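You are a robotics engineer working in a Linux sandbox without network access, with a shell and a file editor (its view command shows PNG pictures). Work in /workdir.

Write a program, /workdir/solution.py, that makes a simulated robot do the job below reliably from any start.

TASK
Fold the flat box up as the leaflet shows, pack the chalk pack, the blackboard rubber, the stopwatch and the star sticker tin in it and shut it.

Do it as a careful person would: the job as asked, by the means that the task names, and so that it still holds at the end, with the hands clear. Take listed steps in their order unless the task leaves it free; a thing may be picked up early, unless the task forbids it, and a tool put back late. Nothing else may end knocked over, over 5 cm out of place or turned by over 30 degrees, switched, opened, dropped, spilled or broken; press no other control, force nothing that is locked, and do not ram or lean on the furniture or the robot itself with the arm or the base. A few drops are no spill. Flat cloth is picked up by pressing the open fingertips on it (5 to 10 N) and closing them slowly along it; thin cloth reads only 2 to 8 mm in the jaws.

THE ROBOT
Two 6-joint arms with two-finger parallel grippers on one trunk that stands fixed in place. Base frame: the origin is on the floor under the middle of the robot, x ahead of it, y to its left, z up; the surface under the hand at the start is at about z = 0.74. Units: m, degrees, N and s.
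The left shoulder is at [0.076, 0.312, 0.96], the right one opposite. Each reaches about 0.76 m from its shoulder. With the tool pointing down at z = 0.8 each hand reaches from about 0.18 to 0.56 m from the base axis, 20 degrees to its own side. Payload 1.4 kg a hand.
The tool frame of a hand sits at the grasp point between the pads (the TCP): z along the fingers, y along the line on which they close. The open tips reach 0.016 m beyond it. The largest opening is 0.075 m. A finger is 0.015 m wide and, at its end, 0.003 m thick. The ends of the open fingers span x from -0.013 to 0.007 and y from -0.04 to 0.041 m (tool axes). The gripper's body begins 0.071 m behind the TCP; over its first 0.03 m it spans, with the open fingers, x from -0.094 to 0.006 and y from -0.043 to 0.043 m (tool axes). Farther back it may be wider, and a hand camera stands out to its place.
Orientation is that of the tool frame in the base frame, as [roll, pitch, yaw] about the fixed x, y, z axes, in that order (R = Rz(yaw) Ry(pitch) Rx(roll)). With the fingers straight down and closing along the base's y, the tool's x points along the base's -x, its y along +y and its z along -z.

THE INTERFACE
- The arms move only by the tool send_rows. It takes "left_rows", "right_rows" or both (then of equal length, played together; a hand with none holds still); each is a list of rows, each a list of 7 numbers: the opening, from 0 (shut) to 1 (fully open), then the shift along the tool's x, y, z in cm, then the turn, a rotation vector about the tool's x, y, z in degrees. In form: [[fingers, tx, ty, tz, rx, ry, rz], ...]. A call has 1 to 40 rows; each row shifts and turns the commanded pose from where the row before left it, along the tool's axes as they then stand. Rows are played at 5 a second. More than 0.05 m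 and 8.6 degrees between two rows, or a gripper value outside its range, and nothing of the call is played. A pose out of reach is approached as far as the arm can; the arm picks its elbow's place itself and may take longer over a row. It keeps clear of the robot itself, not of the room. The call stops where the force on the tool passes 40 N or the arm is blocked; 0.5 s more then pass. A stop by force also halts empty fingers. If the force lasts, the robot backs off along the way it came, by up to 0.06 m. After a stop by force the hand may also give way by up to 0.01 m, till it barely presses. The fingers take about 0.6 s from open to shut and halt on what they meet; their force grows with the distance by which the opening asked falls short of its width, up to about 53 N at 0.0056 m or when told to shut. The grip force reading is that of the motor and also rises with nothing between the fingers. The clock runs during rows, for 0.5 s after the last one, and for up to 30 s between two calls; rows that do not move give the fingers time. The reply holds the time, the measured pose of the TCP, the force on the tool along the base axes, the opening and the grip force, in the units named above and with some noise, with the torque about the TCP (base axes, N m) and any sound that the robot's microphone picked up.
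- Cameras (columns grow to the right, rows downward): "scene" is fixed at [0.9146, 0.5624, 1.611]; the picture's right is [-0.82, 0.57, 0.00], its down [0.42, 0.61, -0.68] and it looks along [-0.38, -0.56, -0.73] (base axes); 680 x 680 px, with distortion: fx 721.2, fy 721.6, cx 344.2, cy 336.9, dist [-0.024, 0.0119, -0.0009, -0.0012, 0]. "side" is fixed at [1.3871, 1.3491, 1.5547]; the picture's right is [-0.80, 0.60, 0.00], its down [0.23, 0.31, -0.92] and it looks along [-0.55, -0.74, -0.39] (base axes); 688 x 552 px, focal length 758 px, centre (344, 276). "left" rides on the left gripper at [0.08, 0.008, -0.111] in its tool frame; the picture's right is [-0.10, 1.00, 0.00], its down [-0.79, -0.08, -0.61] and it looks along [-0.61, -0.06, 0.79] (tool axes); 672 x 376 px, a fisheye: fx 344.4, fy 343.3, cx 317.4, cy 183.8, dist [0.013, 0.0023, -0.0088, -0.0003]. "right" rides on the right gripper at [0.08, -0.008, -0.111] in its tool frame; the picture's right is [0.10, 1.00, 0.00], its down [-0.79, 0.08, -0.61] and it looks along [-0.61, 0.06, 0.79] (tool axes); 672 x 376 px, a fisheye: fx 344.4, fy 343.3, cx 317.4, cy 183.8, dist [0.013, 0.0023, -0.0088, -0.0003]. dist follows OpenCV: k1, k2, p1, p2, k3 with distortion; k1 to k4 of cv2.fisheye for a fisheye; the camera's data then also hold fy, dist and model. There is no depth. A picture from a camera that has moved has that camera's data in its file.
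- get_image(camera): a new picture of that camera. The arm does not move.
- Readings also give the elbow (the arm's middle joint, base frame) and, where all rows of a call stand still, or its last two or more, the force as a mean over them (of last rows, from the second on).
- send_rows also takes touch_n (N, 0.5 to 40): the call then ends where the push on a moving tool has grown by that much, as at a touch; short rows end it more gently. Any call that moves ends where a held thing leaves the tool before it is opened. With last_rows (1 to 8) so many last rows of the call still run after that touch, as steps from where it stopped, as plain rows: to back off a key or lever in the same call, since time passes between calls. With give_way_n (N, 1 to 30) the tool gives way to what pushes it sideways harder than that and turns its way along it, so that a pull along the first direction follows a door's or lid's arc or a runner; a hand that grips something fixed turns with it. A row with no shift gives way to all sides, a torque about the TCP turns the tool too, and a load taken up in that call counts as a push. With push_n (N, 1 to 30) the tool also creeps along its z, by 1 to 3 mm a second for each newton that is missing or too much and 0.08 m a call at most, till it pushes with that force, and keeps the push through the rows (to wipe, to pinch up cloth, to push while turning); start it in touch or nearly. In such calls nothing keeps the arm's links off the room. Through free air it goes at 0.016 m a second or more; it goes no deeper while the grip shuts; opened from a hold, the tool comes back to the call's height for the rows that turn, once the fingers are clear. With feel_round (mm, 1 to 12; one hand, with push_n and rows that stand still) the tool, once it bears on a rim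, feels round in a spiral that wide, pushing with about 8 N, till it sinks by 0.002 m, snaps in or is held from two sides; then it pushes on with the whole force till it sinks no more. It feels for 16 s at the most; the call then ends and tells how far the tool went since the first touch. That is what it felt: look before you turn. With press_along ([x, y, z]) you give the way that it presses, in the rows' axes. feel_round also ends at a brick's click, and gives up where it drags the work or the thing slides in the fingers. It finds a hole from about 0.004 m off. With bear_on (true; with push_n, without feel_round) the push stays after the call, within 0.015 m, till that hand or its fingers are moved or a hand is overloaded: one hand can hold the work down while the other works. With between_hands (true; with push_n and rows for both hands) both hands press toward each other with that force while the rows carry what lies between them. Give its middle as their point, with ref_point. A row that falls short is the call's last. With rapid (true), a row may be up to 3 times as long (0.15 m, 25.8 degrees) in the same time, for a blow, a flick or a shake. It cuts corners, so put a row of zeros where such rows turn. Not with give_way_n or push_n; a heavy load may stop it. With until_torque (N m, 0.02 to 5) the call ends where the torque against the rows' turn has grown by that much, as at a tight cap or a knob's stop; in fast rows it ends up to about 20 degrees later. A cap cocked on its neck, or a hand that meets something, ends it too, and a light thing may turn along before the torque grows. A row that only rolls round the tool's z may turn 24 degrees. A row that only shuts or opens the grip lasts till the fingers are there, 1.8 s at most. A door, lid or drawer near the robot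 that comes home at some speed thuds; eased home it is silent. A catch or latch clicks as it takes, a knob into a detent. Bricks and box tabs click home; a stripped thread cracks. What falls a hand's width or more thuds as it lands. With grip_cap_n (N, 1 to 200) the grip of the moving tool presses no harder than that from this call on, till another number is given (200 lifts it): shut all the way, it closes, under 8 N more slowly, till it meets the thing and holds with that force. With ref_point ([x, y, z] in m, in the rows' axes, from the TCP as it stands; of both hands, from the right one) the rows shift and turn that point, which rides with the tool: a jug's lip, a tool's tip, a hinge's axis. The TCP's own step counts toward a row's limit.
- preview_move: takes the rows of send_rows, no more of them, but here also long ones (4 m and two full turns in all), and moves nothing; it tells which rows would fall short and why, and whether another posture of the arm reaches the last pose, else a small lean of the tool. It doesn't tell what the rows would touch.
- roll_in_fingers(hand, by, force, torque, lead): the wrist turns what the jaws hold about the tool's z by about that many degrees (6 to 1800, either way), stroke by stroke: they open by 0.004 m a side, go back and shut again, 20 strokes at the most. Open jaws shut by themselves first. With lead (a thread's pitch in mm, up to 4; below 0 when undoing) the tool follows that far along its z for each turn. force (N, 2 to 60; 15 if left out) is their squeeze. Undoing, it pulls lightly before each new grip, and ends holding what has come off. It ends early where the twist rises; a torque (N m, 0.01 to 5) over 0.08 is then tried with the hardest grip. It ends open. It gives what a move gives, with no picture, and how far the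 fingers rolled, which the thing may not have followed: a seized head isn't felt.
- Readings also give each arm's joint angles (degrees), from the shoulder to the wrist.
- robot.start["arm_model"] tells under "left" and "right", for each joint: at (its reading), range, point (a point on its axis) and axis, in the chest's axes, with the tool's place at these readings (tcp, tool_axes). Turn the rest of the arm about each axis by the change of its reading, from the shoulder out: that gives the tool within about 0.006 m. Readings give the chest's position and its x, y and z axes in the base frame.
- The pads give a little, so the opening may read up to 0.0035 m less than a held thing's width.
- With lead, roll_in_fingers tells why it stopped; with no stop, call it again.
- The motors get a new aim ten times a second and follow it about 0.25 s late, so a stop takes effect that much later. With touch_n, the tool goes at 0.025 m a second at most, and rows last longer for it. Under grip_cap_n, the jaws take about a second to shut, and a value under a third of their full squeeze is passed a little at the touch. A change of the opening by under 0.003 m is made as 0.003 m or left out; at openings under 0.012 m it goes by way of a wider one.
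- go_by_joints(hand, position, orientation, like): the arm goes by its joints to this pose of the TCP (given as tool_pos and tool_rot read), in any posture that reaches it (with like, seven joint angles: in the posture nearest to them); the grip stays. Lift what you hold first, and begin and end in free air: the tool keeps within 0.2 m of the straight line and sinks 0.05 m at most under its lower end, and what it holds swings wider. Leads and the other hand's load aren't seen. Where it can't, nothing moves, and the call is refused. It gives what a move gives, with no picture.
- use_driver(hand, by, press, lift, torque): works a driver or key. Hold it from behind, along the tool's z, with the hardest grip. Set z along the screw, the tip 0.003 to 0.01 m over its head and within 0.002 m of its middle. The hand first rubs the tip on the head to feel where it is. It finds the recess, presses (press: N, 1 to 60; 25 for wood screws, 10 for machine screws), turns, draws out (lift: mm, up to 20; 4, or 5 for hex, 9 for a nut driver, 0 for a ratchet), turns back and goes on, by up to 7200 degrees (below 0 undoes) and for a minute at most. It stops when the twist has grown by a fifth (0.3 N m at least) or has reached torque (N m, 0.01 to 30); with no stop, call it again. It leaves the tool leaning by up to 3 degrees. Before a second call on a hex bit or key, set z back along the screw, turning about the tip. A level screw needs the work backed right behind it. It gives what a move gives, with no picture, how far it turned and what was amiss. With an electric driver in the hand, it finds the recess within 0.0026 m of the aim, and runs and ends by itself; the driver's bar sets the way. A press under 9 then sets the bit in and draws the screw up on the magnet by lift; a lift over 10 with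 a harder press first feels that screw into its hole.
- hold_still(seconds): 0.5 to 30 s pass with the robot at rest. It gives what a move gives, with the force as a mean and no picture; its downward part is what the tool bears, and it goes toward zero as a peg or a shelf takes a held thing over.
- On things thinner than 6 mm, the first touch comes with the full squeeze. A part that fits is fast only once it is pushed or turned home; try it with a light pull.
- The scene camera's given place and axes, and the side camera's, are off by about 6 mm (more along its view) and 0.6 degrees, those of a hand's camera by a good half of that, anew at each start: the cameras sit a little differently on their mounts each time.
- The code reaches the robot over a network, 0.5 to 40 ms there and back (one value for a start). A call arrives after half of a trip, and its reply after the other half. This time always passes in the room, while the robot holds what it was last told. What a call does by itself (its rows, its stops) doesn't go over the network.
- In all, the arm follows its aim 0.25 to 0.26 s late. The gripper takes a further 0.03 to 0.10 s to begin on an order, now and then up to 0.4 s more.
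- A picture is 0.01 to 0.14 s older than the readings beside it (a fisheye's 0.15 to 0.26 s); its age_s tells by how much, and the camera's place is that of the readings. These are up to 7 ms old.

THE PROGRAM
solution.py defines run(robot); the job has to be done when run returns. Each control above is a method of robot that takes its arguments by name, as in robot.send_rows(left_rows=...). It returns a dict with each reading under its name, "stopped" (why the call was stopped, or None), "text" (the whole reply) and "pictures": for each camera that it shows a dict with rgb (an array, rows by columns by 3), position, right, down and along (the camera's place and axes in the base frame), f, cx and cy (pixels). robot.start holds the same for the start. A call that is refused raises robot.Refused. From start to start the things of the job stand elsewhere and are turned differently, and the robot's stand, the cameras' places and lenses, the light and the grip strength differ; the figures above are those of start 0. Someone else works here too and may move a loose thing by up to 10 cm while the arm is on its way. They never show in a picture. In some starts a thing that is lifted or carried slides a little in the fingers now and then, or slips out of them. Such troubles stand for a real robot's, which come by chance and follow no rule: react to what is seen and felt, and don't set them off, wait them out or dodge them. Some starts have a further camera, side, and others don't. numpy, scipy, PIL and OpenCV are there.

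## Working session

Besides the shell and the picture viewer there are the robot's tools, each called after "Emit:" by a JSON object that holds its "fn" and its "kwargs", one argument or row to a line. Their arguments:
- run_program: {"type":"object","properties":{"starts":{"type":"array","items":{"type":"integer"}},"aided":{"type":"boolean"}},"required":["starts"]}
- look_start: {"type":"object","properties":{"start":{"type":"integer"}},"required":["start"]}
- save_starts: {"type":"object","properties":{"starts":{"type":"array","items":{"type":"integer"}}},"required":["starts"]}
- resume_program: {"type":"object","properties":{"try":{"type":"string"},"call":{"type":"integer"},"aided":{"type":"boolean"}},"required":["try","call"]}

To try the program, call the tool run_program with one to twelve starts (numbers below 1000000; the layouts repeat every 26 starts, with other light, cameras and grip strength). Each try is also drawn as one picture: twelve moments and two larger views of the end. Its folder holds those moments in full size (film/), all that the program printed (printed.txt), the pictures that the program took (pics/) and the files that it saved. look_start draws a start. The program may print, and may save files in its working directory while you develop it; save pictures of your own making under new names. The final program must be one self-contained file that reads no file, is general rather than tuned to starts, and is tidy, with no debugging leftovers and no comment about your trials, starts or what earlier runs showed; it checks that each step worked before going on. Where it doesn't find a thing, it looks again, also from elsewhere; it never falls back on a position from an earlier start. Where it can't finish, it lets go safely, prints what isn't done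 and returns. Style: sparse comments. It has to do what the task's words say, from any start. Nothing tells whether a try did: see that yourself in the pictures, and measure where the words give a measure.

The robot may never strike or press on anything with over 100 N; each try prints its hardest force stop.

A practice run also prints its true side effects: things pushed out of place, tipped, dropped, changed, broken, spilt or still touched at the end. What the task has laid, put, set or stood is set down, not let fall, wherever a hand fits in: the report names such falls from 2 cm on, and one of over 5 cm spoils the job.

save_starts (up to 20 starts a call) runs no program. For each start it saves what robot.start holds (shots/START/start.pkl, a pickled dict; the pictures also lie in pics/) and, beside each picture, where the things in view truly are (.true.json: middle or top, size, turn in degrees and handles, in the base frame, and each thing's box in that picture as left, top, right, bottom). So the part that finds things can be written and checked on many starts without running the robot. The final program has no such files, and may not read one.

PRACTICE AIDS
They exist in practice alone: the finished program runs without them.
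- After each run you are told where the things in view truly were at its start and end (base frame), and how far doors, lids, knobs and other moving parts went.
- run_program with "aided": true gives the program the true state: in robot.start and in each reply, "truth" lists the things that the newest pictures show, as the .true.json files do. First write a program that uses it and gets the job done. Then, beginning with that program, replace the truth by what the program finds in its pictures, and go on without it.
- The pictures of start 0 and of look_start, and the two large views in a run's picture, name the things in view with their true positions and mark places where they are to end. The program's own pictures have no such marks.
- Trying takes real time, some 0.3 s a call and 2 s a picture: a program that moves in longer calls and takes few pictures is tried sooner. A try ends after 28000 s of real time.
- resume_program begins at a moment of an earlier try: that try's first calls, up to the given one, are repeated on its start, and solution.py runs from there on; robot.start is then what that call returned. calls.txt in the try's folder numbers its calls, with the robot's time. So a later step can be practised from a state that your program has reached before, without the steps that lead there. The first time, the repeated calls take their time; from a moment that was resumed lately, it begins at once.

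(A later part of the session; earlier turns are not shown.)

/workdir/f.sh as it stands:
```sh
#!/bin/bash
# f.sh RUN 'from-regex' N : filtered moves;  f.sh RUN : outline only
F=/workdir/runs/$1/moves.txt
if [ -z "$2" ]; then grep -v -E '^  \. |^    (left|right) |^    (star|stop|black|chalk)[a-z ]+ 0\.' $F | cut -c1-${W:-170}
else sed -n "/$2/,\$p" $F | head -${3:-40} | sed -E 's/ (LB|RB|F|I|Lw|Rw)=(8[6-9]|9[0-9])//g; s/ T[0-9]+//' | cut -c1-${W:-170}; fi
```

```bash
cd /workdir && W=120 ./f.sh 082_start9 | awk '!/look/ || /=/' | sed -E 's/ (LF|RF|Ls|Rs|I|F)=9[0-9]\/(8[89]|9[0-9])//g' | sed -n '/right front ear/,$p' | head -60; grep -n -B14 -A3 'look.*tk=10\|look.*tk=9' runs/082_start9/moves.txt | head -60 | sed -E 's/ (LB|RB|F|I|Lw|Rw)=(8[6-9]|9[0-9])//g; s/ T[0-9]+//' | cut -c1-130 | grep -v 'Lw=69' | head -36
```

```text
folding in the right front ear at (389,-150,231)
  look v2 s0.80 #248 t349 d(-14,2)+1 RF=-6/-14
  look v2 s0.80 #265 t363 d(-14,2)+1 RF=-6/-14
  look v5 s0.79 #305 t419 d(-15,0)+1 RF=-12/-14
  look v5 s0.79 #343 t469 d(-12,1)+1 RF=-14/-14
  look v5 s0.80 #402 t555 d(-13,2)+1 RF=-13/-14
  look v3 s0.77 #435 t629 d(-16,1)+1 RF=82/82
folding in the left front ear at (386,-140,211)
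  look v3 s0.77 #471 t670 d(-14,-1)+2 LF=54/55
  look v3 s0.76 #499 t732 d(-15,1)+1 LF=82/82
folding in the right back ear at (382,-142,212)
  look v3 s0.78 #534 t803 d(-16,1)+1 RB=92/90
folding in the left back ear at (385,-144,212)
  look v3 s0.79 #579 t881 d(-15,-1)+1 LB=91/90
starting the front wall at (392,-126,208)
  look v3 s0.74 #609 t916 d(-13,1)+2 F=22/21
locking the front wall at (394,-121,207)
  look v4 s0.69 #695 t1001 d(-13,-1)+1 RF=89/90 F=79/90
  look v4 s0.76 #771 t1083 d(-15,-1)+1? LF=89/90?
folding up the back wall at (393,-121,210)
  look v3 s0.82 #820 t1148 d(-11,6)+0 B=43/2? lid=6/7
folding in the right wing at (380,-115,235)
  look v4 s0.85 #859 t1222 d(-11,4)+1 B=44/41 lid=4/7 Rw=76/76
folding in the tuck at (379,-113,235)
  look v3 s0.79 #1020 t1389 d(-12,1)+1 LF=85/90 B=31/38? lid=6/6 tk=84/81
creasing the tuck at (384,-111,215)
  look v3 s0.77 #1056 t1438 d(-12,1)+0 LF=86/90 B=32/38? lid=9/10 tk=82/81
  look v3 s0.83 #1075 t1456 d(-14,0)+1 LF=86/90
  look v3 s0.82 #1094 t1471 d(-14,0)+1 LF=85/90
  look v3 s0.83 #1113 t1487 d(-14,0)+1 LF=85/90
  look v3 s0.83 #1132 t1502 d(-14,1)+1 LF=84/90
  look v3 s0.83 #1151 t1516 d(-14,0)+1 LF=84/90
  look v3 s0.83 #1170 t1532 d(-13,0)+1 LF=85/90
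  look v3 s0.83 #1189 t1547 d(-14,1)+1 LF=84/90
  look v3 s0.75 #1223 t1592 d(-12,1)+1 LF=85/90 B=8/27? lid=32/38 tk=79/74
  look v3 s0.75 #1259 t1636 d(-12,1)+1 LF=84/90 B=16/27? lid=32/38 tk=107/100
folding in the left wing at (380,-103,214)
  look v3 s0.81 #1278 t1661 d(-7,13)+1 LF=84/90
  look v3 s0.76 #1297 t1679 d(-7,12)+1 LF=85/90
  look v3 s0.80 #1316 t1698 d(-6,13)+1 LF=85/90
  look v3 s0.82 #1335 t1718 d(-7,13)+1 LF=85/90
  look v3 s0.83 #1354 t1736 d(-6,13)+1 LF=85/90
  look v3 s0.82 #1373 t1755 d(-5,13)+1 LF=85/90
    no room for the arms
  look v3 s0.80 #1382 t1766 d(-6,13)+1 LF=85/90
    no room for the arms
  look v3 s0.80 #1391 t1777 d(-6,13)+0 LF=85/90
  look v3 s0.82 #1410 t1797 d(-6,13)+1 LF=86/90
    no room for the arms
  look v3 s0.80 #1419 t1803 d(-7,14)+1 LF=86/90
    no room for the arms
  look v3 s0.80 #1428 t1810 d(-8,13)+0 LF=86/90
Stuck at: folding in the left wing. Not done: folding its lid, packing it, shutting it.
real s 2760 cpu 195  lb:d ls:c rfe:ccc!!! lfe:! lbe:c fw:! bw:c t:ccccccc ct:ccccccc!! lw:ccccccc!!!
603-  . #1227 d(-12,1)+1 lid=38 tk=74 |r (50,248,210) F(5,-7,-3) w70
604-  . #1229 d(-12,1)+1 lid=38 tk=74 |r (52,278,173) F(4,-5,-1) w50
605-  . #1233 d(-12,1)+1 lid=38 tk=74 |l (-70,-88,24) F(0,0,4) w36
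606-  . #1235 d(-12,-3)+2 lid=37 tk=74 |l (-70,-88,22) F(0,5,7) w9
607-  . #1237 d(-12,-3)+2 lid=37 tk=76 |l (-70,-88,22) F(1,5,9) w9 |r (40,247,138) F(1,1,2) w50
608-  . #1239 d(-12,-3)+2 lid=38 tk=90 |l (-70,-88,22) F(-1,5,8) w9 |r (39,243,133) F(-7,9,1) w50
609-  . #1241 d(-12,-3)+2 lid=57 tk=95 |l (-70,-88,22) F(0,4,9) w9 |r (41,134,187) F(-4,4,2) w50
610-  . #1243 d(-12,-3)+2 lid=64 |l (-70,-88,22) F(1,4,8) w9 |r (41,132,179) F(-3,4,3) w38
611-  . #1245 d(-12,-3)+2 lid=72 tk=113 |l (-70,-88,22) F(1,3,8) w9 |r (41,131,169) F(-1,3,4) w30
612-  . #1247 d(-12,-3)+2 lid=81 tk=117 |l (-70,-88,22) F(0,3,8) w9 |r (41,135,157) F(2,1,7) w23
613-  . #1249 d(-12,-3)+2 lid=82 tk=172 |l (-70,-88,22) F(-1,4,7) w9 |r (42,153,152) F(3,-2,4) w4
614-  . #1250 d(-12,-3)+2 lid=82 tk=172 |l (-70,-88,22) F(0,3,9) w9
615-  . #1252 d(-12,-3)+2 lid=38 |l (-70,-88,22) F(0,2,9) w9 |r (42,265,138) F(7,-8,-2) w70
616-  . #1254 d(-12,-3)+2 lid=38 |l (-71,-87,77) F(1,-1,-2) w30
617:  look v3 s0.75 #1259 t1636 d(-12,1)+1 LF=84/90 B=16/27? lid=32/38 tk=107/100
618-folding in the left wing at (380,-103,214)
619-    left -1369 -31 14
620-    left -101 -3 9
```

```bash
cd /workdir; wc -l *.py | tail -40; cat mk.sh f.sh; cat core.py
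```

```text
    23 main.py
    45 mock.py
    95 mock2.py
    19 mos.py
   276 old_core.py
   191 old_plan.py
   129 p1.py
   287 pack.py
   236 plan.py
    22 sc.py
     3 sc2.py
    25 scan1.py
    25 scan2.py
    20 scan3.py
    35 scan4.py
    24 scan5.py
    20 scan6.py
    17 sheet.py
     9 show.py
   484 sight.py
  2454 solution.py
    19 st1.py
   530 steps.py
     5 t1.py
    19 t2.py
    13 t3.py
    10 t4.py
    21 t5.py
     8 t6.py
    17 t7.py
    14 t8.py
    10 t9.py
    23 tl.py
    22 vt.py
     7 x1.py
     7 x2.py
    10 x3.py
     6 x4.py
     8 x5.py
  7626 total
#!/bin/bash
cd /workdir; cat core.py plan.py sight.py job.py fold.py lid.py pack.py main.py dev2.py $1.py > solution.py
#!/bin/bash
# f.sh RUN 'from-regex' N : filtered moves;  f.sh RUN : outline only
F=/workdir/runs/$1/moves.txt
if [ -z "$2" ]; then grep -v -E '^  \. |^    (left|right) |^    (star|stop|black|chalk)[a-z ]+ 0\.' $F | cut -c1-${W:-170}
else sed -n "/$2/,\$p" $F | head -${3:-40} | sed -E 's/ (LB|RB|F|I|Lw|Rw)=(8[6-9]|9[0-9])//g; s/ T[0-9]+//' | cut -c1-${W:-170}; fi
import copy
import heapq
import re
from collections import Counter
from contextlib import suppress
from itertools import product

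import numpy as np
import cv2
from scipy import ndimage
from scipy.optimize import least_squares
from scipy.spatial.transform import Rotation

X, Y, Z = np.eye(3)
MM = 0.001


def turn(axis, degrees):
    return spin(np.asarray(axis, float) * np.radians(degrees))


def spin(v):
    return cv2.Rodrigues(np.asarray(v, float))[0]


def unspin(R):
    return Rotation.from_matrix(R).as_rotvec()


def unit(v):
    return v / np.linalg.norm(v, axis=-1, keepdims=True)


def heading(degrees):
    return np.array([np.cos(np.radians(degrees)), np.sin(np.radians(degrees)), 0])


def wrap(degrees, period=360):
    return (degrees + period / 2) % period - period / 2


def attitude(camera, lean=0, toward=0):
    """Fingers down, camera side at one azimuth, then the wrist leaning toward another."""
    upright = np.column_stack([heading(camera), heading(camera - 90), -Z])
    return turn(heading(toward + 90), lean) @ upright


# ---------------------------------------------------------------- arm model

LOW = np.radians([-148, -88, 2, -88, 2, -118])
HIGH = np.radians([173, 118, 175, 88, 178, 118])
UPPER, FORE, CRANK = 0.264, np.hypot(0.245, 0.06), np.arctan2(0.06, 0.245)
WRIST = np.array([0.044, 0, 0.1663])
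STIFFNESS = np.array([80, 80, 80, 20, 12, 12.0])
BACKLASH = np.radians([0.2, 0.7, 0.5, 0.3, 0.35, 0.35])
TIP = np.array([0, 0, 0.0145])
SPAN = 0.075


def forward(side, q):
    """TCP, tool axes, and a point on and the axis of each joint; side is 1 for the left arm."""
    q = np.moveaxis(q, -1, 0)[..., None]
    out = X * np.cos(q[0]) - side * Y * np.sin(q[0])
    across = Y * np.cos(q[0]) + side * X * np.sin(q[0])

    def link(pitch):
        return out * np.cos(pitch) - Z * np.sin(pitch)

    base = 0 * out + [0.06, 0.3 * side, 0.96]
    shoulder = base + 0.02 * out
    elbow = shoulder + UPPER * link(q[1] - np.pi / 2)
    knuckle = elbow + FORE * link(q[1] + q[2] - np.pi / 2 - CRANK)
    pitch = q[1] + q[2] + q[3] - np.pi / 2
    ahead, under = link(pitch), link(pitch + np.pi / 2)
    wrist = knuckle + 0.074 * ahead
    z = ahead * np.sin(q[4]) - side * across * np.cos(q[4])
    y = across * np.sin(q[4]) + side * ahead * np.cos(q[4])
    c, s = np.cos(q[5]), -side * np.sin(q[5])
    R = np.stack([c * under + s * y, c * y - s * under, z], -1)
    points = np.stack([base, shoulder, elbow, knuckle, wrist, wrist], -2)
    axes = np.stack([0 * out - side * Z, across, across, across, -side * under, -side * z], -2)
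    return wrist + R @ WRIST, R, points, axes


def inverse(side, p, R):
    """Joint angles and the margin in degrees to the nearest limit, for any stack of poses."""
    d = p - R @ WRIST - [0.06, 0.3 * side, 0.96]
    azimuth = np.arctan2(d[..., 1], d[..., 0])
    out = np.stack([np.cos(azimuth), np.sin(azimuth), 0 * azimuth], -1)
    across = np.stack([-out[..., 1], out[..., 0], 0 * azimuth], -1)
    x, z = R[..., 0], R[..., 2]
    pitch = np.arctan2(-z[..., 2], (z * out).sum(-1))
    r = np.hypot(d[..., 0], d[..., 1]) - 0.02 - 0.074 * np.cos(pitch)
    h = d[..., 2] + 0.074 * np.sin(pitch)
    cosine = (r * r + h * h - UPPER ** 2 - FORE ** 2) / (2 * UPPER * FORE)
    bend = np.arccos(np.clip(cosine, -1, 1))
    lift = np.arctan2(r, h) - np.arctan2(FORE * np.sin(bend), UPPER + FORE * np.cos(bend))
    under = -out * np.sin(pitch)[..., None] - Z * np.cos(pitch)[..., None]
    roll = np.arctan2((np.cross(z, under) * x).sum(-1), (under * x).sum(-1))
    q = np.stack([-side * azimuth, lift, bend + CRANK, pitch + np.pi / 2 - lift - bend - CRANK,
                  np.arccos(np.clip(-side * (z * across).sum(-1), -1, 1)), -side * roll], -1)
    margin = np.degrees(np.minimum(q - LOW, HIGH - q).min(-1))
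    stretch = np.where(cosine < 1, np.degrees(bend) - 20, -20 - 200 * (cosine - 1))
    return q, np.minimum(margin, stretch)


def push_torques(side, q, point, force):
    _, _, points, axes = forward(side, q)
    return (np.cross(point[..., None, :] - points, force[..., None, :]) * axes).sum(-1)


def weight_torques(side, q):
    p, R, points, axes = forward(side, q)
    centres = np.concatenate([(points[..., 1:5, :] + points[..., 2:, :]) / 2, (p + R @ [-0.04, 0, -0.09])[..., None, :]], -2)
    levers = (np.cross(centres[..., None, :, :] - points[..., None, :], -Z) * axes[..., None, :]).sum(-1)
    return np.triu(levers, -1) @ (9.81 * np.array([1.3, 1.0, 0.45, 0.4, 0.8]))


class GiveUp(Exception):
    pass


    """A step was cut short, or things were not as it took them to be."""


class Short(Again):
    """The robot would not go all the way."""


class Aim:
    """Where the tool's point `at` is to be, with the opening and the force to push with."""

    def __init__(self, p, R, width=0.0, force=(0, 0, 0), at=TIP):
        self.p, self.R, self.width = np.array(p, float), R, width
        self.force, self.at = np.array(force, float), np.array(at, float)

    @property
    def tcp(self):
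        return self.p - self.R @ self.at

    def but(self, by=(0, 0, 0), **changes):
        fields = dict(vars(self), **changes)
        return Aim(**dict(fields, p=fields['p'] + np.asarray(by)))

    def toward(self, goal, step, degrees):
        start = self.tcp + self.R @ goal.at
        w = unspin(self.R.T @ goal.R)
        n = int(np.ceil(max(np.linalg.norm(goal.p - start) / step, np.degrees(np.linalg.norm(w)) / degrees,
                            np.linalg.norm(goal.force - self.force) / 6, 0.5)))
        return [Aim(start + (goal.p - start) * t, self.R @ spin(w * t), self.width + (goal.width - self.width) * t,
                    self.force + (goal.force - self.force) * t, goal.at) for t in np.arange(1, n + 1) / n]


def camera_pose(picture):
    return np.array(picture['position']), np.column_stack([picture[k] for k in ('right', 'down', 'along')])


class Arm:
    def __init__(self, bot, name):
        self.bot, self.name = bot, name
        self.side = 1 if name == 'left' else -1
        self.busy, self.load = False, np.zeros((0, 3))  # the load's outline in the tool's axes
        self.errors = np.zeros(18)  # joint offsets, the camera's shift and turn, the joints' sag per N m
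        self.adopt(self.width)
        picture = bot.reply.get('pictures', {}).get(name)
        if picture:
            (p, R), (position, axes) = self.read_pose(), camera_pose(picture)
            self.mount = R.T @ (position - p), R.T @ axes

    def read(self, key):
        return np.array(self.bot.reply[f'{self.name}_{key}'])

    @property
    def width(self):
        return float(self.read('grip_width'))

    def read_pose(self):
        return self.read('tool_pos'), Rotation.from_euler('xyz', self.read('tool_rot'), degrees=True).as_matrix()

    def joints(self):
        return inverse(self.side, *self.read_pose())[0]

    def offsets(self, q):
        return self.errors[:6] + self.errors[12:] * weight_torques(self.side, q)

    def pose(self):
        q = self.joints()
        return forward(self.side, q + self.offsets(q))[:2]

    def joints_of(self, camera):
        R = camera[1] @ self.mount[1].T
        return inverse(self.side, camera[0] - R @ self.mount[0], R)[0]

    def mounted(self, errors):
        return self.mount[0] + errors[6:9], spin(errors[9:12]) @ self.mount[1]

    def camera(self, q, errors):
        p, R = forward(self.side, q + errors[:6] + errors[12:] * weight_torques(self.side, q))[:2]
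        position, axes = self.mounted(errors)
        return p + R @ position, R @ axes

    def tip(self, at=TIP):
        p, R = self.pose()
        return p + R @ at

    def adopt(self, width):
        """Take the measured pose as the commanded one, as the robot does after a stop."""
        self.q, self.slack, self.bias = self.joints(), np.zeros(6), np.zeros(6)
        self.command = self.read_pose()
        self.aim = Aim(self.tip(), self.pose()[1], width)

    def motor_joints(self, q):
        return q - self.offsets(q - self.errors[:6])

    def command_for(self, aim):
        true = inverse(self.side, aim.tcp, aim.R)[0]
        q = self.motor_joints(true)
        self.slack = np.clip(self.slack + (q - self.q) / np.radians(0.25), -1, 1)
        self.q, self.aim = q, aim
        torques = push_torques(self.side, true, aim.p, aim.force)
        q = q + self.slack * BACKLASH + self.bias + torques / STIFFNESS
        return forward(self.side, q + np.clip(np.clip(q, LOW, HIGH) - q, -0.12, 0.12))[:2]

    def trace(self, aims, step, degrees):
        path = [self.aim]
        for aim in aims:
            path += path[-1].toward(aim, step, degrees)
        return path[1:]

    def move(self, *aims, **options):
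        self.bot.move({self: aims}, **options)

    def follow(self, *aims, stride=2, most=8, **options):
        """Move in short calls, leaning against whatever holds the soft joints back, by up to `most` N."""
        cap = most * np.array([0.5, 0.5, 0.4, 0.25, 0.18, 0.06]) / STIFFNESS
        for i in range(0, len(aims), stride):
            self.move(*aims[i:i + stride], **options)
            self.bias = np.clip(self.bias + 0.7 * (self.q - self.joints()), -cap, cap)

    def relax(self):
        self.bias = np.zeros(6)


class Bot:
    def __init__(self, robot):
        self.robot, self.reply, self.clicks = robot, robot.start, 0
        self.left, self.right = Arm(self, 'left'), Arm(self, 'right')

    def call(self, control, **arguments):
        reply = getattr(self.robot, control)(**arguments)
        self.clicks += ' '.join(re.findall('heard.*', reply['text'])).count('click')
        if 'left_tool_pos' in reply:
            self.reply = reply
        return reply

    def wait(self, seconds):
        while seconds >= 0.5:
            self.call('hold_still', seconds=float(min(seconds, 30)))
            seconds -= 30

    def rows(self, paths):
        """Per row, each arm's numbers and the state that they leave it in."""
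        rows = []
        for i in range(max(map(len, paths.values()))):
            goals = {arm: arm.command_for(path[min(i, len(path) - 1)]) for arm, path in paths.items()}
            steps = {arm: (p - arm.command[0], unspin(arm.command[1].T @ R)) for arm, (p, R) in goals.items()}
            n = int(np.ceil(max(max(np.linalg.norm(d) / 0.048, np.linalg.norm(w) / 0.145, 1) for d, w in steps.values())))
            for _ in range(n):
                rows.append({})
                for arm, (d, w) in steps.items():
                    p, R = arm.command
                    grip = float(np.clip(arm.aim.width / SPAN, 0, 1))
                    arm.command = p + d / n, R @ spin(w / n)
                    rows[-1][arm] = [grip, *(100 * R.T @ d / n).tolist(), *np.degrees(w / n).tolist()], dict(vars(arm))
        return rows

    def move(self, aims, step=0.02, degrees=6, persist=0, **options):
        """Play the paths together, as far as they are in reach; `persist` times, go on after a stop."""
        def named(rows):
            return {f'{arm.name}_rows': [row[arm][0] for row in rows] for arm in aims}

        played = {arm: (None, dict(vars(arm))) for arm in aims}
        rows = self.rows({arm: arm.trace(path, step, degrees) for arm, path in aims.items()})
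        for i in range(0, len(rows), 40):
            part = rows[i:i + 40]
            text = self.call('preview_move', **named(part))['text']
            short = [int(n) for n in re.findall(r'fall short\D*(\d+)', text)]
            part = part[:max(min(short) - 1, 0)] if short else part
            if part:
                played = part[-1]
                stopped = self.call('send_rows', **named(part), **options)['stopped']
                if stopped:
                    goals = {arm: [arm.aim] for arm in (self.left, self.right) if arm.busy or arm in aims}
                    for arm in self.left, self.right:
                        arm.adopt((played[arm][1]['aim'] if arm in aims else arm.aim).width)
                    if persist:
                        return self.move(goals, step, degrees, persist - 1, **options)
                    raise Again(stopped)
            if short:
                for arm in aims:
                    vars(arm).update(played[arm][1])
                raise Short(text)
```

```bash
cd /workdir; cat plan.py job.py
```

```text
# ---------------------------------------------------------------- the box

TABLE = 0.74


def _panels():
    panels = {
        'base': (None, None, 0, (-101.5, 101.5, -86.5, 86.5)),
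        'front': ('base', -Y, 86.5, (-101.5, 101.5, -135.6, -86.5)),
        'top': ('front', -Y, 135.6, (-98.5, 98.5, -142.4, -135.6)),
        'inner': ('top', -Y, 142.4, (-98.5, 98.5, -190.5, -142.4)),
        'back': ('base', Y, 86.5, (-101.5, 101.5, 86.5, 136.1)),
        'lid': ('back', Y, 136.1, (-97.5, 97.5, 136.1, 298.5)),
        'tuck': ('lid', Y, 298.5, (-92, 92, 298.5, 338.5)),
    }
    for s, side in ((-1, 'left'), (1, 'right')):
        def span(a, b):
            return tuple(sorted((s * a, s * b)))
        panels[f'{side} side'] = ('base', s * X, 101.5, span(101.5, 150.8) + (-83.2, 83.2))
        panels[f'{side} front ear'] = (f'{side} side', -Y, 83.2, span(104.5, 150) + (-142, -83.2))
        panels[f'{side} back ear'] = (f'{side} side', Y, 83.2, span(104.5, 150) + (83.2, 138))
        panels[f'{side} wing'] = ('lid', s * X, 97.5, span(97.5, 137.8) + (150, 285))
    return panels


PANELS = _panels()  # parent, way out from the crease, the crease's distance, extent in the flat blank (mm)
MID = 1.4


class Box:
    """The blank's pose and its folds. Points are given in mm as they lie in the flat blank.

    The front wall's narrow top is taken to be folded as far as the inner wall.
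    """

    def __init__(self, origin, yaw, angles=None):
        self.origin, self.yaw = np.array(origin, float), yaw
        self.angles = dict(angles or dict.fromkeys(PANELS, 0.0))
        self.R = turn(Z, yaw)
        self.frames = {'base': (self.R, self.origin)}

    def at(self, origin, yaw):
        return Box(origin, yaw, self.angles)

    def folded(self, angles):
        return Box(self.origin, self.yaw, {**self.angles, **angles})

    def resting_on(self, name):
        """The box tipped over so that this panel lies where it lay in the flat blank."""
        R, t = self.frame(name)
        box = self.folded({})
        box.frames['base'] = self.R @ R.T @ self.R, self.origin + self.R @ R.T @ (self.origin - t)
        return box

    def frame(self, name):
        if name not in self.frames:
            parent, out, distance, _ = PANELS[name]
            R, t = self.frame(parent)
            crease = (out * distance + MID * Z) * MM
            fold = turn(np.cross(out, Z), self.angles['inner' if name == 'top' else name])
            self.frames[name] = R @ fold, t + R @ (crease - fold @ crease)
        return self.frames[name]

    def point(self, p, name='base'):
        R, t = self.frame(name)
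        return t + np.asarray(p, float) @ R.T * MM

    def local(self, p, name='base'):
        R, t = self.frame(name)
        return (p - t) @ R / MM

    def aim(self, p, R, width=0, force=(0, 0, 0), name='base', at=TIP):
        axes = self.frame(name)[0]
        return Aim(self.point(p, name), axes @ R, width * MM, axes @ np.asarray(force, float), at)

    def distance(self, points, skip=()):
        nearest = np.full(points.shape[:-1], 1e3)
        for name, (_, _, _, (x0, x1, y0, y1)) in PANELS.items():
            if name not in skip and self.frame(name)[0][2, 2] < 0.99:
                p = self.local(points, name)
                nearest = np.minimum(nearest, np.linalg.norm(p - np.clip(p, [x0, y0, 0], [x1, y1, 3]), axis=-1))
        return nearest * MM


# ---------------------------------------------------------------- room to move

FINGER_BALLS = np.array([[0, 2, 9, 5], [-14, 3, -3, 5], [0, 3, -5, 6], [-27, 5, -16, 7], [-6, 6, -20, 11], [-43, 8, -30, 10],
                         [-12, 12, -40, 14], [-38, 12, -46, 14], [-60, 11, -45, 12], [-76, 11, -58, 16],
                         [-90, 18, -59, 8], [-2, 19, -54, 9]]) * MM
HAND_BALLS = np.array([[-72, 22, -78, 25], [-72, -22, -78, 25], [-18, 22, -78, 25], [-18, -22, -78, 25], [-92, 31, -72, 10],
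                       [-92, -31, -72, 10], [-44, 0, -120, 33], [88, 0, -121, 18], [40, 0, -117, 12], [-44, 0, -166, 37]]) * MM
LINK_BALLS = {3: np.array([[83, 7, 63, 44], [53, 2, 60, 45], [7, -3, 3, 57], [80, -18, 77, 25]]) * MM,
              2: np.array([[-7, -7, -5, 62], [42, -42, 42, 51], [140, -7, 22, 36], [224, 1, 11, 54]]) * MM,
              1: np.array([[83, -15, -6, 58]]) * MM}
RADII = np.concatenate([FINGER_BALLS, FINGER_BALLS, HAND_BALLS, *LINK_BALLS.values()])[:, 3]
FINGERS, BEHIND_FINGERS, HAND = slice(0, 24), slice(24, None), slice(0, 34)
ABOVE_PADS = [*range(5, 12), *range(17, 34)]


def arm_balls(side, q, width):
    p, R, joints, axes = forward(side, q)
    finger = FINGER_BALLS[:, :3] + width[..., None, None] / 2 * Y
    hand = np.concatenate([finger, finger * [1, -1, 1], HAND_BALLS[:, :3] + 0 * p[..., None, :]], -2)
    balls, across = [p[..., None, :] + hand @ np.swapaxes(R, -1, -2)], axes[..., 1, :]
    for j, link in LINK_BALLS.items():
        along = unit(joints[..., j + 1, :] - joints[..., j, :])
        balls.append(joints[..., [j], :] + link[:, :3] @ np.stack([along, side * across, np.cross(along, across)], -2))
    return np.concatenate(balls, -2)


class Sweep:
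    """An arm at many aims, as balls. The robot guards itself by the commanded pose, so that one is kept too."""

    def __init__(self, arm, aims):
        p, tcp, R, width, force = (np.array([getattr(aim, name) for aim in aims])
                                   for name in ('p', 'tcp', 'R', 'width', 'force'))
        q, margin = inverse(arm.side, tcp, R)
        commanded = arm.motor_joints(q) + push_torques(arm.side, q, p, force) / STIFFNESS
        self.balls, self.commanded = arm_balls(arm.side, q, width), arm_balls(arm.side, commanded, width)
        self.load = tcp[:, None] + arm.load @ np.swapaxes(R, 1, 2)
        x, y, z = np.moveaxis(self.commanded[:, :-3], -1, 0)
        beam = np.hypot(np.maximum(x - 0.164, 0), np.maximum(z - 0.852, 0))
        post = np.hypot(np.maximum(np.hypot(x - 0.063, np.abs(y) - 0.298) - 0.056, 0), np.maximum(z - 1.02, 0))
        body = (np.minimum(beam, post) - RADII[:-3]).min(-1) - 0.005
        table = (self.balls[..., 2] - RADII)[:, BEHIND_FINGERS].min(-1) - TABLE
        limits = np.degrees(np.minimum(commanded - LOW, HIGH - commanded).min(-1))
        joints = np.min([margin + 8, limits, 152 - np.degrees(commanded[:, 2])], 0) * 0.002
        self.room = np.min([body, table, joints], 0)

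    def gap_to(self, other):
        ours = self.commanded.astype(np.float32)
        own_squares, gap = (ours ** 2).sum(-1)[..., None], np.inf
        for theirs in other.commanded.astype(np.float32):
            squares = own_squares + (theirs ** 2).sum(-1) - 2 * ours @ theirs.T
            gap = np.minimum(gap, ((np.sqrt(np.abs(squares)) - RADII.astype(np.float32)).min(-1) - RADII).min(-1))
        return gap

    def gap_from(self, obstacle, part=HAND, **options):
        gaps = obstacle.distance(np.concatenate([self.balls[:, part], self.load], 1), **options)
        return (gaps - np.r_[RADII[part], np.zeros(self.load.shape[1])]).min(-1)


class Grown:
    def __init__(self, thing, by):
        self.thing, self.by = thing, by

    def distance(self, points):
        return self.thing.distance(points) - self.by


def joint_line(arm, start, goal):
    q0, q1 = (inverse(arm.side, aim.tcp, aim.R)[0] for aim in (start, goal))
    n = int(np.degrees(np.abs(q1 - q0) * [1.4, 1.4, 1.4, 1, 1, 1]).max() / 7) + 1
    p, R = forward(arm.side, q0 + (q1 - q0) * np.linspace(0, 1, n + 1)[:, None])[:2]
    return [Aim(*pose, goal.width, at=np.zeros(3)) for pose in zip(p, R)]


def parking(arm):
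    base = np.array([0.06, 0.3 * arm.side, 0])
    turns = -arm.side * np.array([-25, 5, 35, 60])
    return [Aim(base + reach * heading(a) + 0.93 * Z, attitude(a + 180, 20, a + 180), arm.aim.width)
            for a, reach in zip(turns, (0.31, 0.31, 0.33, 0.38))]


def shortfall(room, tight_start, tight_end):
    """How far a path comes too near to things, allowing for ends that are meant to be near them."""
    need, ramp = np.full(len(room), 0.015), 0.003 * np.arange(len(room)) - 0.004
    if tight_start:
        need = np.minimum(need, room[0] + ramp)
    if tight_end:
        need = np.minimum(need, room[-1] + ramp[::-1])
    return max(0, (need - room).max())


def air_around(sweep, obstacles, berth=0):
    return np.min([sweep.room + 0.007 - berth / 2, sweep.balls[:, FINGERS, 2].min(-1) - TABLE - 0.02]
                  + [sweep.gap_from(thing) for thing in obstacles], 0)


def detours(arm, ends, obstacles, chance):
    """Some free poses not far from the ends of a way."""
    q = chance.choice([inverse(arm.side, aim.tcp, aim.R)[0] for aim in ends], 200) + chance.normal(0, 0.25, (200, 6))
    aims = [Aim(p, R, arm.aim.width, at=np.zeros(3)) for p, R in zip(*forward(arm.side, q)[:2])]
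    return [aim for aim, room in zip(aims, air_around(Sweep(arm, aims), obstacles)) if room > 0.025][:8]


def travel(bot, goals, obstacles, berth, chance=None):
    """Take one or both hands to their goals through free air; the other one steps aside if it has to."""
    arms = bot.left, bot.right
    stops = [[arm.aim, goals.get(arm, arm.aim)] + parking(arm) for arm in arms]
    for arm, own in zip(arms, stops):
        own += [aim.but(Z * (0.93 - aim.p[2])) for aim in own[:2] if aim.p[2] < 0.9]
        if chance:
            own += detours(arm, own[:2], obstacles, chance)
        if arm.busy:
            del own[1:]
    still = [[Sweep(arm, [aim]) for aim in own] for arm, own in zip(arms, stops)]
    lines = {}

    def cost(k, a, b, other):
        if (k, a, b) not in lines:
            line = joint_line(arms[k], stops[k][a], stops[k][b])
            sweep = Sweep(arms[k], line)
            lines[k, a, b] = line, sweep, air_around(sweep, obstacles, berth)
        line, sweep, room = lines[k, a, b]
        gap = sweep.gap_to(still[1 - k][other]) - berth
        begins = a == 0 and (other == 0 or other == 1 and arms[1 - k] not in goals)
        ends = b == 1 and (arms[1 - k].busy or other == 1 and arms[1 - k] in goals)
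        return 4 + len(line) + 1e4 * max(shortfall(room, a < 2, b < 2), shortfall(gap, begins, ends))

    queue, seen = [(0, (0, 0), [])], set()
    while queue:
        total, state, legs = heapq.heappop(queue)
        if total > 220:
            return False
        if all(at == 1 or arm not in goals for arm, at in zip(arms, state)):
            break
        if state not in seen:
            seen.add(state)
            for k in (0, 1):
                for b in range(1, len(stops[k])):
                    after = (b, state[1]) if k == 0 else (state[0], b)
                    if after not in seen:
                        heapq.heappush(queue, (total + cost(k, state[k], b, state[1 - k]), after, legs + [(k, state[k], b)]))
    for k, a, b in legs:
        line = lines[k, a, b][0]
        try:
            arms[k].move(*line[1:], step=0.045, degrees=8)
        except Short:
            reached = np.argmin([np.linalg.norm(aim.p - arms[k].aim.tcp) for aim in line])
            arms[k].move(*line[reached::-1][1:] or line[:1], step=0.045, degrees=8)
            raise
        arms[k].aim = stops[k][b].but(force=np.zeros(3))
    return True


# ---------------------------------------------------------------- choosing moves

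HOVER = 0.06 * Z


def natural(arm, p, lean=0, twist=0):
    """The camera and the lean toward the arm's own base."""
    inward = np.degrees(np.arctan2(0.3 * arm.side - p[1], 0.06 - p[0]))
    return attitude(inward + twist, lean, inward)


def lean_of(aim):
    return np.degrees(np.arccos(np.clip(-aim.R[2, 2], -1, 1)))


def margins(arm, paths, obstacles=(), other=None):
    """The least room along each of some equally long paths."""
    sweep = Sweep(arm, [aim for path in paths for aim in path])
    room = np.min([sweep.room] + [sweep.gap_from(thing) for thing in obstacles], 0)
    if other:
        room = np.minimum(room, sweep.gap_to(other))
    return room.reshape(len(paths), -1).min(1)


def about(aim, p, axis, degrees):
    Q = turn(axis, degrees)
    return aim.but(p=p + Q @ (aim.p - p), R=Q @ aim.R)


def carried(aim, old, new):
    Q = turn(Z, new.yaw - old.yaw)
    return aim.but(p=new.origin + Q @ (aim.p - old.origin), R=Q @ aim.R)


def between(old, new, share):
    return old.at(old.origin + (new.origin - old.origin) * share, old.yaw + wrap(new.yaw - old.yaw) * share)


def slack(aim):
    return aim.but(force=np.zeros(3))


def backed(aim, distance, **changes):
    return slack(aim).but(-distance * aim.R[:, 2], **changes)


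def widths(aim, *mm):
    return [aim.but(width=w * MM) for w in mm]


# ---------------------------------------------------------------- looking


class Station:
    """The robot with what it knows of the box, the table and the tray."""

    def __init__(self, robot):
        self.bot = Bot(robot)
        self.arms = self.left, self.right = self.bot.left, self.bot.right
        self.box = Box([0.4, -0.1, TABLE], -120)
        self.scene = View(robot.start['pictures']['scene'])
        self.lenses = {arm: View(robot.start['pictures'][arm.name]) for arm in self.arms}
        self.table = self.tray = None
        self.outcomes, self.goes = [{}], Counter()
        self.chance = np.random.default_rng(0)

    def other(self, arm):
        return self.right if arm is self.left else self.left

    @property
    def around(self):
        return [thing for thing in (self.table, self.tray and Grown(self.tray, 0.012)) if thing]

    def go(self, goals, *more):
        berth = 0
        for chance in (None, self.chance, self.chance, self.chance):
            try:
                if travel(self.bot, goals, [self.box, *self.around, *more], berth, chance):
                    return
            except Short as reason:
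                self.note(reason)
                berth = 0.03
        raise Again('no free way for the arms')

    def note(self, *what):
        pass

    def scene_view(self):
        view = View(self.bot.call('get_image', camera='scene')['pictures']['scene'])
        view.pose = self.scene.pose
        return view

    def hand_view(self, arm):
        self.bot.wait(0.5)
        view = View(self.bot.call('get_image', camera=arm.name)['pictures'][arm.name])
        view.joints = arm.joints_of(view.pose)
        view.pose = arm.camera(view.joints, arm.errors)
        return view

    def in_sight(self, arm, aims, points):
        """How many of the points the hand's camera has in its picture, clear of the fingers, at each aim."""
        lens, counts = self.lenses[arm], []
        for aim in aims:
            pose = aim.tcp + aim.R @ arm.mount[0], aim.R @ arm.mount[1]
            u, v = (lens.project(points, pose) / lens.rgb.shape[1::-1]).T
            near = np.linalg.norm(points - pose[0], axis=1) < 0.45
            counts.append((near & (np.abs(u - 0.5) < 0.47) & (v > 0.03) & (v < 0.7)).sum())
        return np.array(counts)

    def viewpoints(self, arm, points):
        """Poses from which the hand's camera shows a good part of the points, the best first."""
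        aims = []
        for _ in range(700):
            p = np.r_[points.mean(0)[:2] + self.chance.uniform(-0.22, 0.22, 2), TABLE + self.chance.uniform(0.08, 0.19)]
            aims.append(Aim(p, attitude(*self.chance.uniform(0, [360, 35, 360])), arm.aim.width))
        free = margins(arm, [[aim] for aim in aims], [Grown(thing, 0.015) for thing in [self.box, *self.around]]) > 0.022
        aims = [aim for aim, ok in zip(aims, free) if ok and aim.p[0] > 0.2]
        counts = self.in_sight(arm, aims, points)
        return [aims[i] for i in np.argsort(-counts) if counts[i] > 0.45 * counts.max()]

    def stand_aside(self, points, arms=None):
        """Park the arms where they hide least of the points from the scene camera."""
        eye, goals = self.scene.pose[0], {}
        for arm in arms or self.arms:
            places = parking(arm)[:3]
            balls = Sweep(arm, places).balls
            shadows = eye + (balls - eye) * ((eye[2] - TABLE) / (eye[2] - balls[..., 2:]))
            hidden = (np.linalg.norm(shadows[:, :, None] - points, axis=-1).min(1) < 0.07).mean(1)
            there = np.array([np.linalg.norm(place.p - arm.aim.p) < 0.01 for place in places])
            goals[arm] = places[np.argmin(hidden + [0.04, 0, 0.06] - 0.07 * there)]
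        self.go(goals)

    def edge_points(self, names=NAMES):
        R, t = panel_frames(self.box)
        return (np.einsum('nij,nj->ni', R[OWNER], SPOTS * MM) + t[OWNER])[belongs(names)]

    def find_blank(self):
        """Look for the flat blank with the scene camera, and with the hands' if that fails."""
        views = [self.scene]
        for attempt in range(5):
            if attempt:
                arm = self.arms[attempt % 2]
                self.go({arm: parking(arm)[1 + attempt // 2].but(R=natural(arm, parking(arm)[1 + attempt // 2].p))})
                views.append(self.hand_view(arm))
            else:
                self.stand_aside(self.edge_points())
                views.append(self.scene_view())
            box = search(views[-1], Box([0.4, 0, TABLE], 0), 0.36, range(0, 360, 2))[1]
            pose = views[-1].pose
            good, views[-1].pose = Fix(views[-1], box).good, pose
            if good:
                self.box, self.tray = box, TRAY.at((0.5, 0.1, TABLE), 0).found(views, 0.55)[0]
                self.table = Table(views, box, self.tray)
                return views
        raise GiveUp('the flat box is nowhere to be seen')

    def tour(self, arm, count=9):
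        """Picture the flat blank from postures that differ as much as they can."""
        aims = self.viewpoints(arm, self.edge_points())
        joints = np.array([inverse(arm.side, aim.tcp, aim.R)[0] for aim in aims]) * [2, 1.5, 1.5, 1, 1.3, 0.6]
        chosen = [0] if aims else []
        while len(chosen) < min(count, len(aims)):
            chosen.append(np.linalg.norm(joints[:, None] - joints[chosen], axis=-1).min(1).argmax())
        fixes = []
        while chosen:
            nearest = min(chosen, key=lambda i: np.abs(inverse(arm.side, aims[i].tcp, aims[i].R)[0] - arm.q).max())
            chosen.remove(nearest)
            with suppress(Again):
                self.go({arm: aims[nearest].but(width=SPAN)})
                view = self.hand_view(arm)
                fixes.append((view.joints, Fix(view, self.box)))
        self.stand_aside(self.edge_points(), [arm])
        return fixes

    def survey(self):
        """Find the blank, and use it to learn where the hands and the cameras really are."""
        given = self.scene.pose
        for _ in range(3):
            self.scene.pose = given
            views = self.find_blank()
            fixes = {arm: self.tour(arm) for arm in self.arms}
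            scene = self.scene_view()
            now = search(scene, self.box, 0.12, range(-20, 21, 2))[1]
            before = search(views[1], self.box, 0.04, range(-4, 5, 2))[1]
            if np.linalg.norm(now.origin - before.origin) > 0.007 or min(sum(f.good for _, f in own) for own in fixes.values()) < 5:
                continue
            self.box = calibrate(self.box, Fix(scene, now), fixes)
            for arm, own in fixes.items():
                arm.aim = Aim(arm.tip(), arm.pose()[1], SPAN)
                for q, fix in own:
                    fix.view.pose = arm.camera(q, arm.errors)
                    views.append(fix.view)
            Q = turn(Z, self.box.yaw - now.yaw)
            scene.pose = self.box.origin + Q @ (given[0] - now.origin), Q @ given[1]
            resect(scene, self.box, SCENE_DOUBT, (8, 5, 3, 3))
            views[0].pose = views[1].pose = scene.pose
            self.scene, self.tray = scene, self.tray.found(views + [scene], 0.15)[0]
            self.table = Table(views + [scene], self.box, self.tray)
            return
        raise GiveUp('the cameras could not be squared with the flat box')

    def glance(self):
        return [self.scene_view()] + [self.hand_view(arm) for arm in self.arms
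                                      if self.in_sight(arm, [arm.aim], self.edge_points())[0] > 20]

    def expect(self, *outcomes):
        """In each outcome, the likeliest first, folds come to some angle give or take some degrees; its first fold matters most."""
        self.outcomes = outcomes
        self.box = self.box.folded({name: angle for name, (angle, _) in outcomes[0].items()})

    def fit(self, views, place):
        """The outcome that fits best: the share of its edges that were found, the box, and what is still vague."""
        fits = []
        for folds in self.outcomes:
            doubts = {name: doubt for name, (_, doubt) in folds.items() if doubt}
            box, share, spread = track(views, place.folded({name: angle for name, (angle, _) in folds.items()}), doubts)
            vague = [name for name in list(doubts)[:1] if spread[name] > max(3, doubts[name] / 8)]
            fits.append((share * (spread['place'] < 2), box, vague))
        return max(fits, key=lambda fit: fit[0])

    def look(self):
        """Find the box and its doubtful folds anew, from elsewhere if need be."""
        views = self.glance()
        for attempt in range(6):
            share, box, vague = fit = self.fit(views, self.box)
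            if share < 0.6 and attempt:
                moved = search(views[0], self.box, 0.14 * attempt, range(-30 * attempt, 30 * attempt + 1, 2))[1]
                share, box, vague = max(fit, self.fit(views, moved), key=lambda fit: fit[0])
            if share > 0.6 and (not vague or attempt > 2):
                self.box, self.outcomes = box, [{}]
                return
            if share > 0.6:
                self.box = self.box.at(box.origin, box.yaw)
            with suppress(Again):
                if attempt == 0:
                    self.stand_aside(self.edge_points())
                    views[0] = self.scene_view()
                else:
                    arm = self.arms[attempt % 2]
                    for aim in self.viewpoints(arm, self.edge_points(vague or NAMES))[:1]:
                        self.go({arm: aim})
                        views.append(self.hand_view(arm))
        raise GiveUp('the box is out of sight')

    def approach(self, goals, *more):
        """Go to where a step begins, and make sure that the box has stayed where it was."""
        self.go(goals, *more)
        self.confirm(goals, *more)

    def confirm(self, goals, *more):
        arm = max(goals, key=lambda arm: self.in_sight(arm, [arm.aim], self.edge_points())[0])
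        edges = Edges(self.hand_view(arm), self.box).match(4)
        if edges.found.sum() < 0.55 * edges.seen.sum() + 4:
            before = self.box
            self.look()
            if np.abs(before.local(self.box.point((0, 100, 0))) - [0, 100, 0]).max() > 3 or abs(before.yaw - self.box.yaw) > 1.5:
                raise Again('the box has moved')
            self.go(goals, *more)
```

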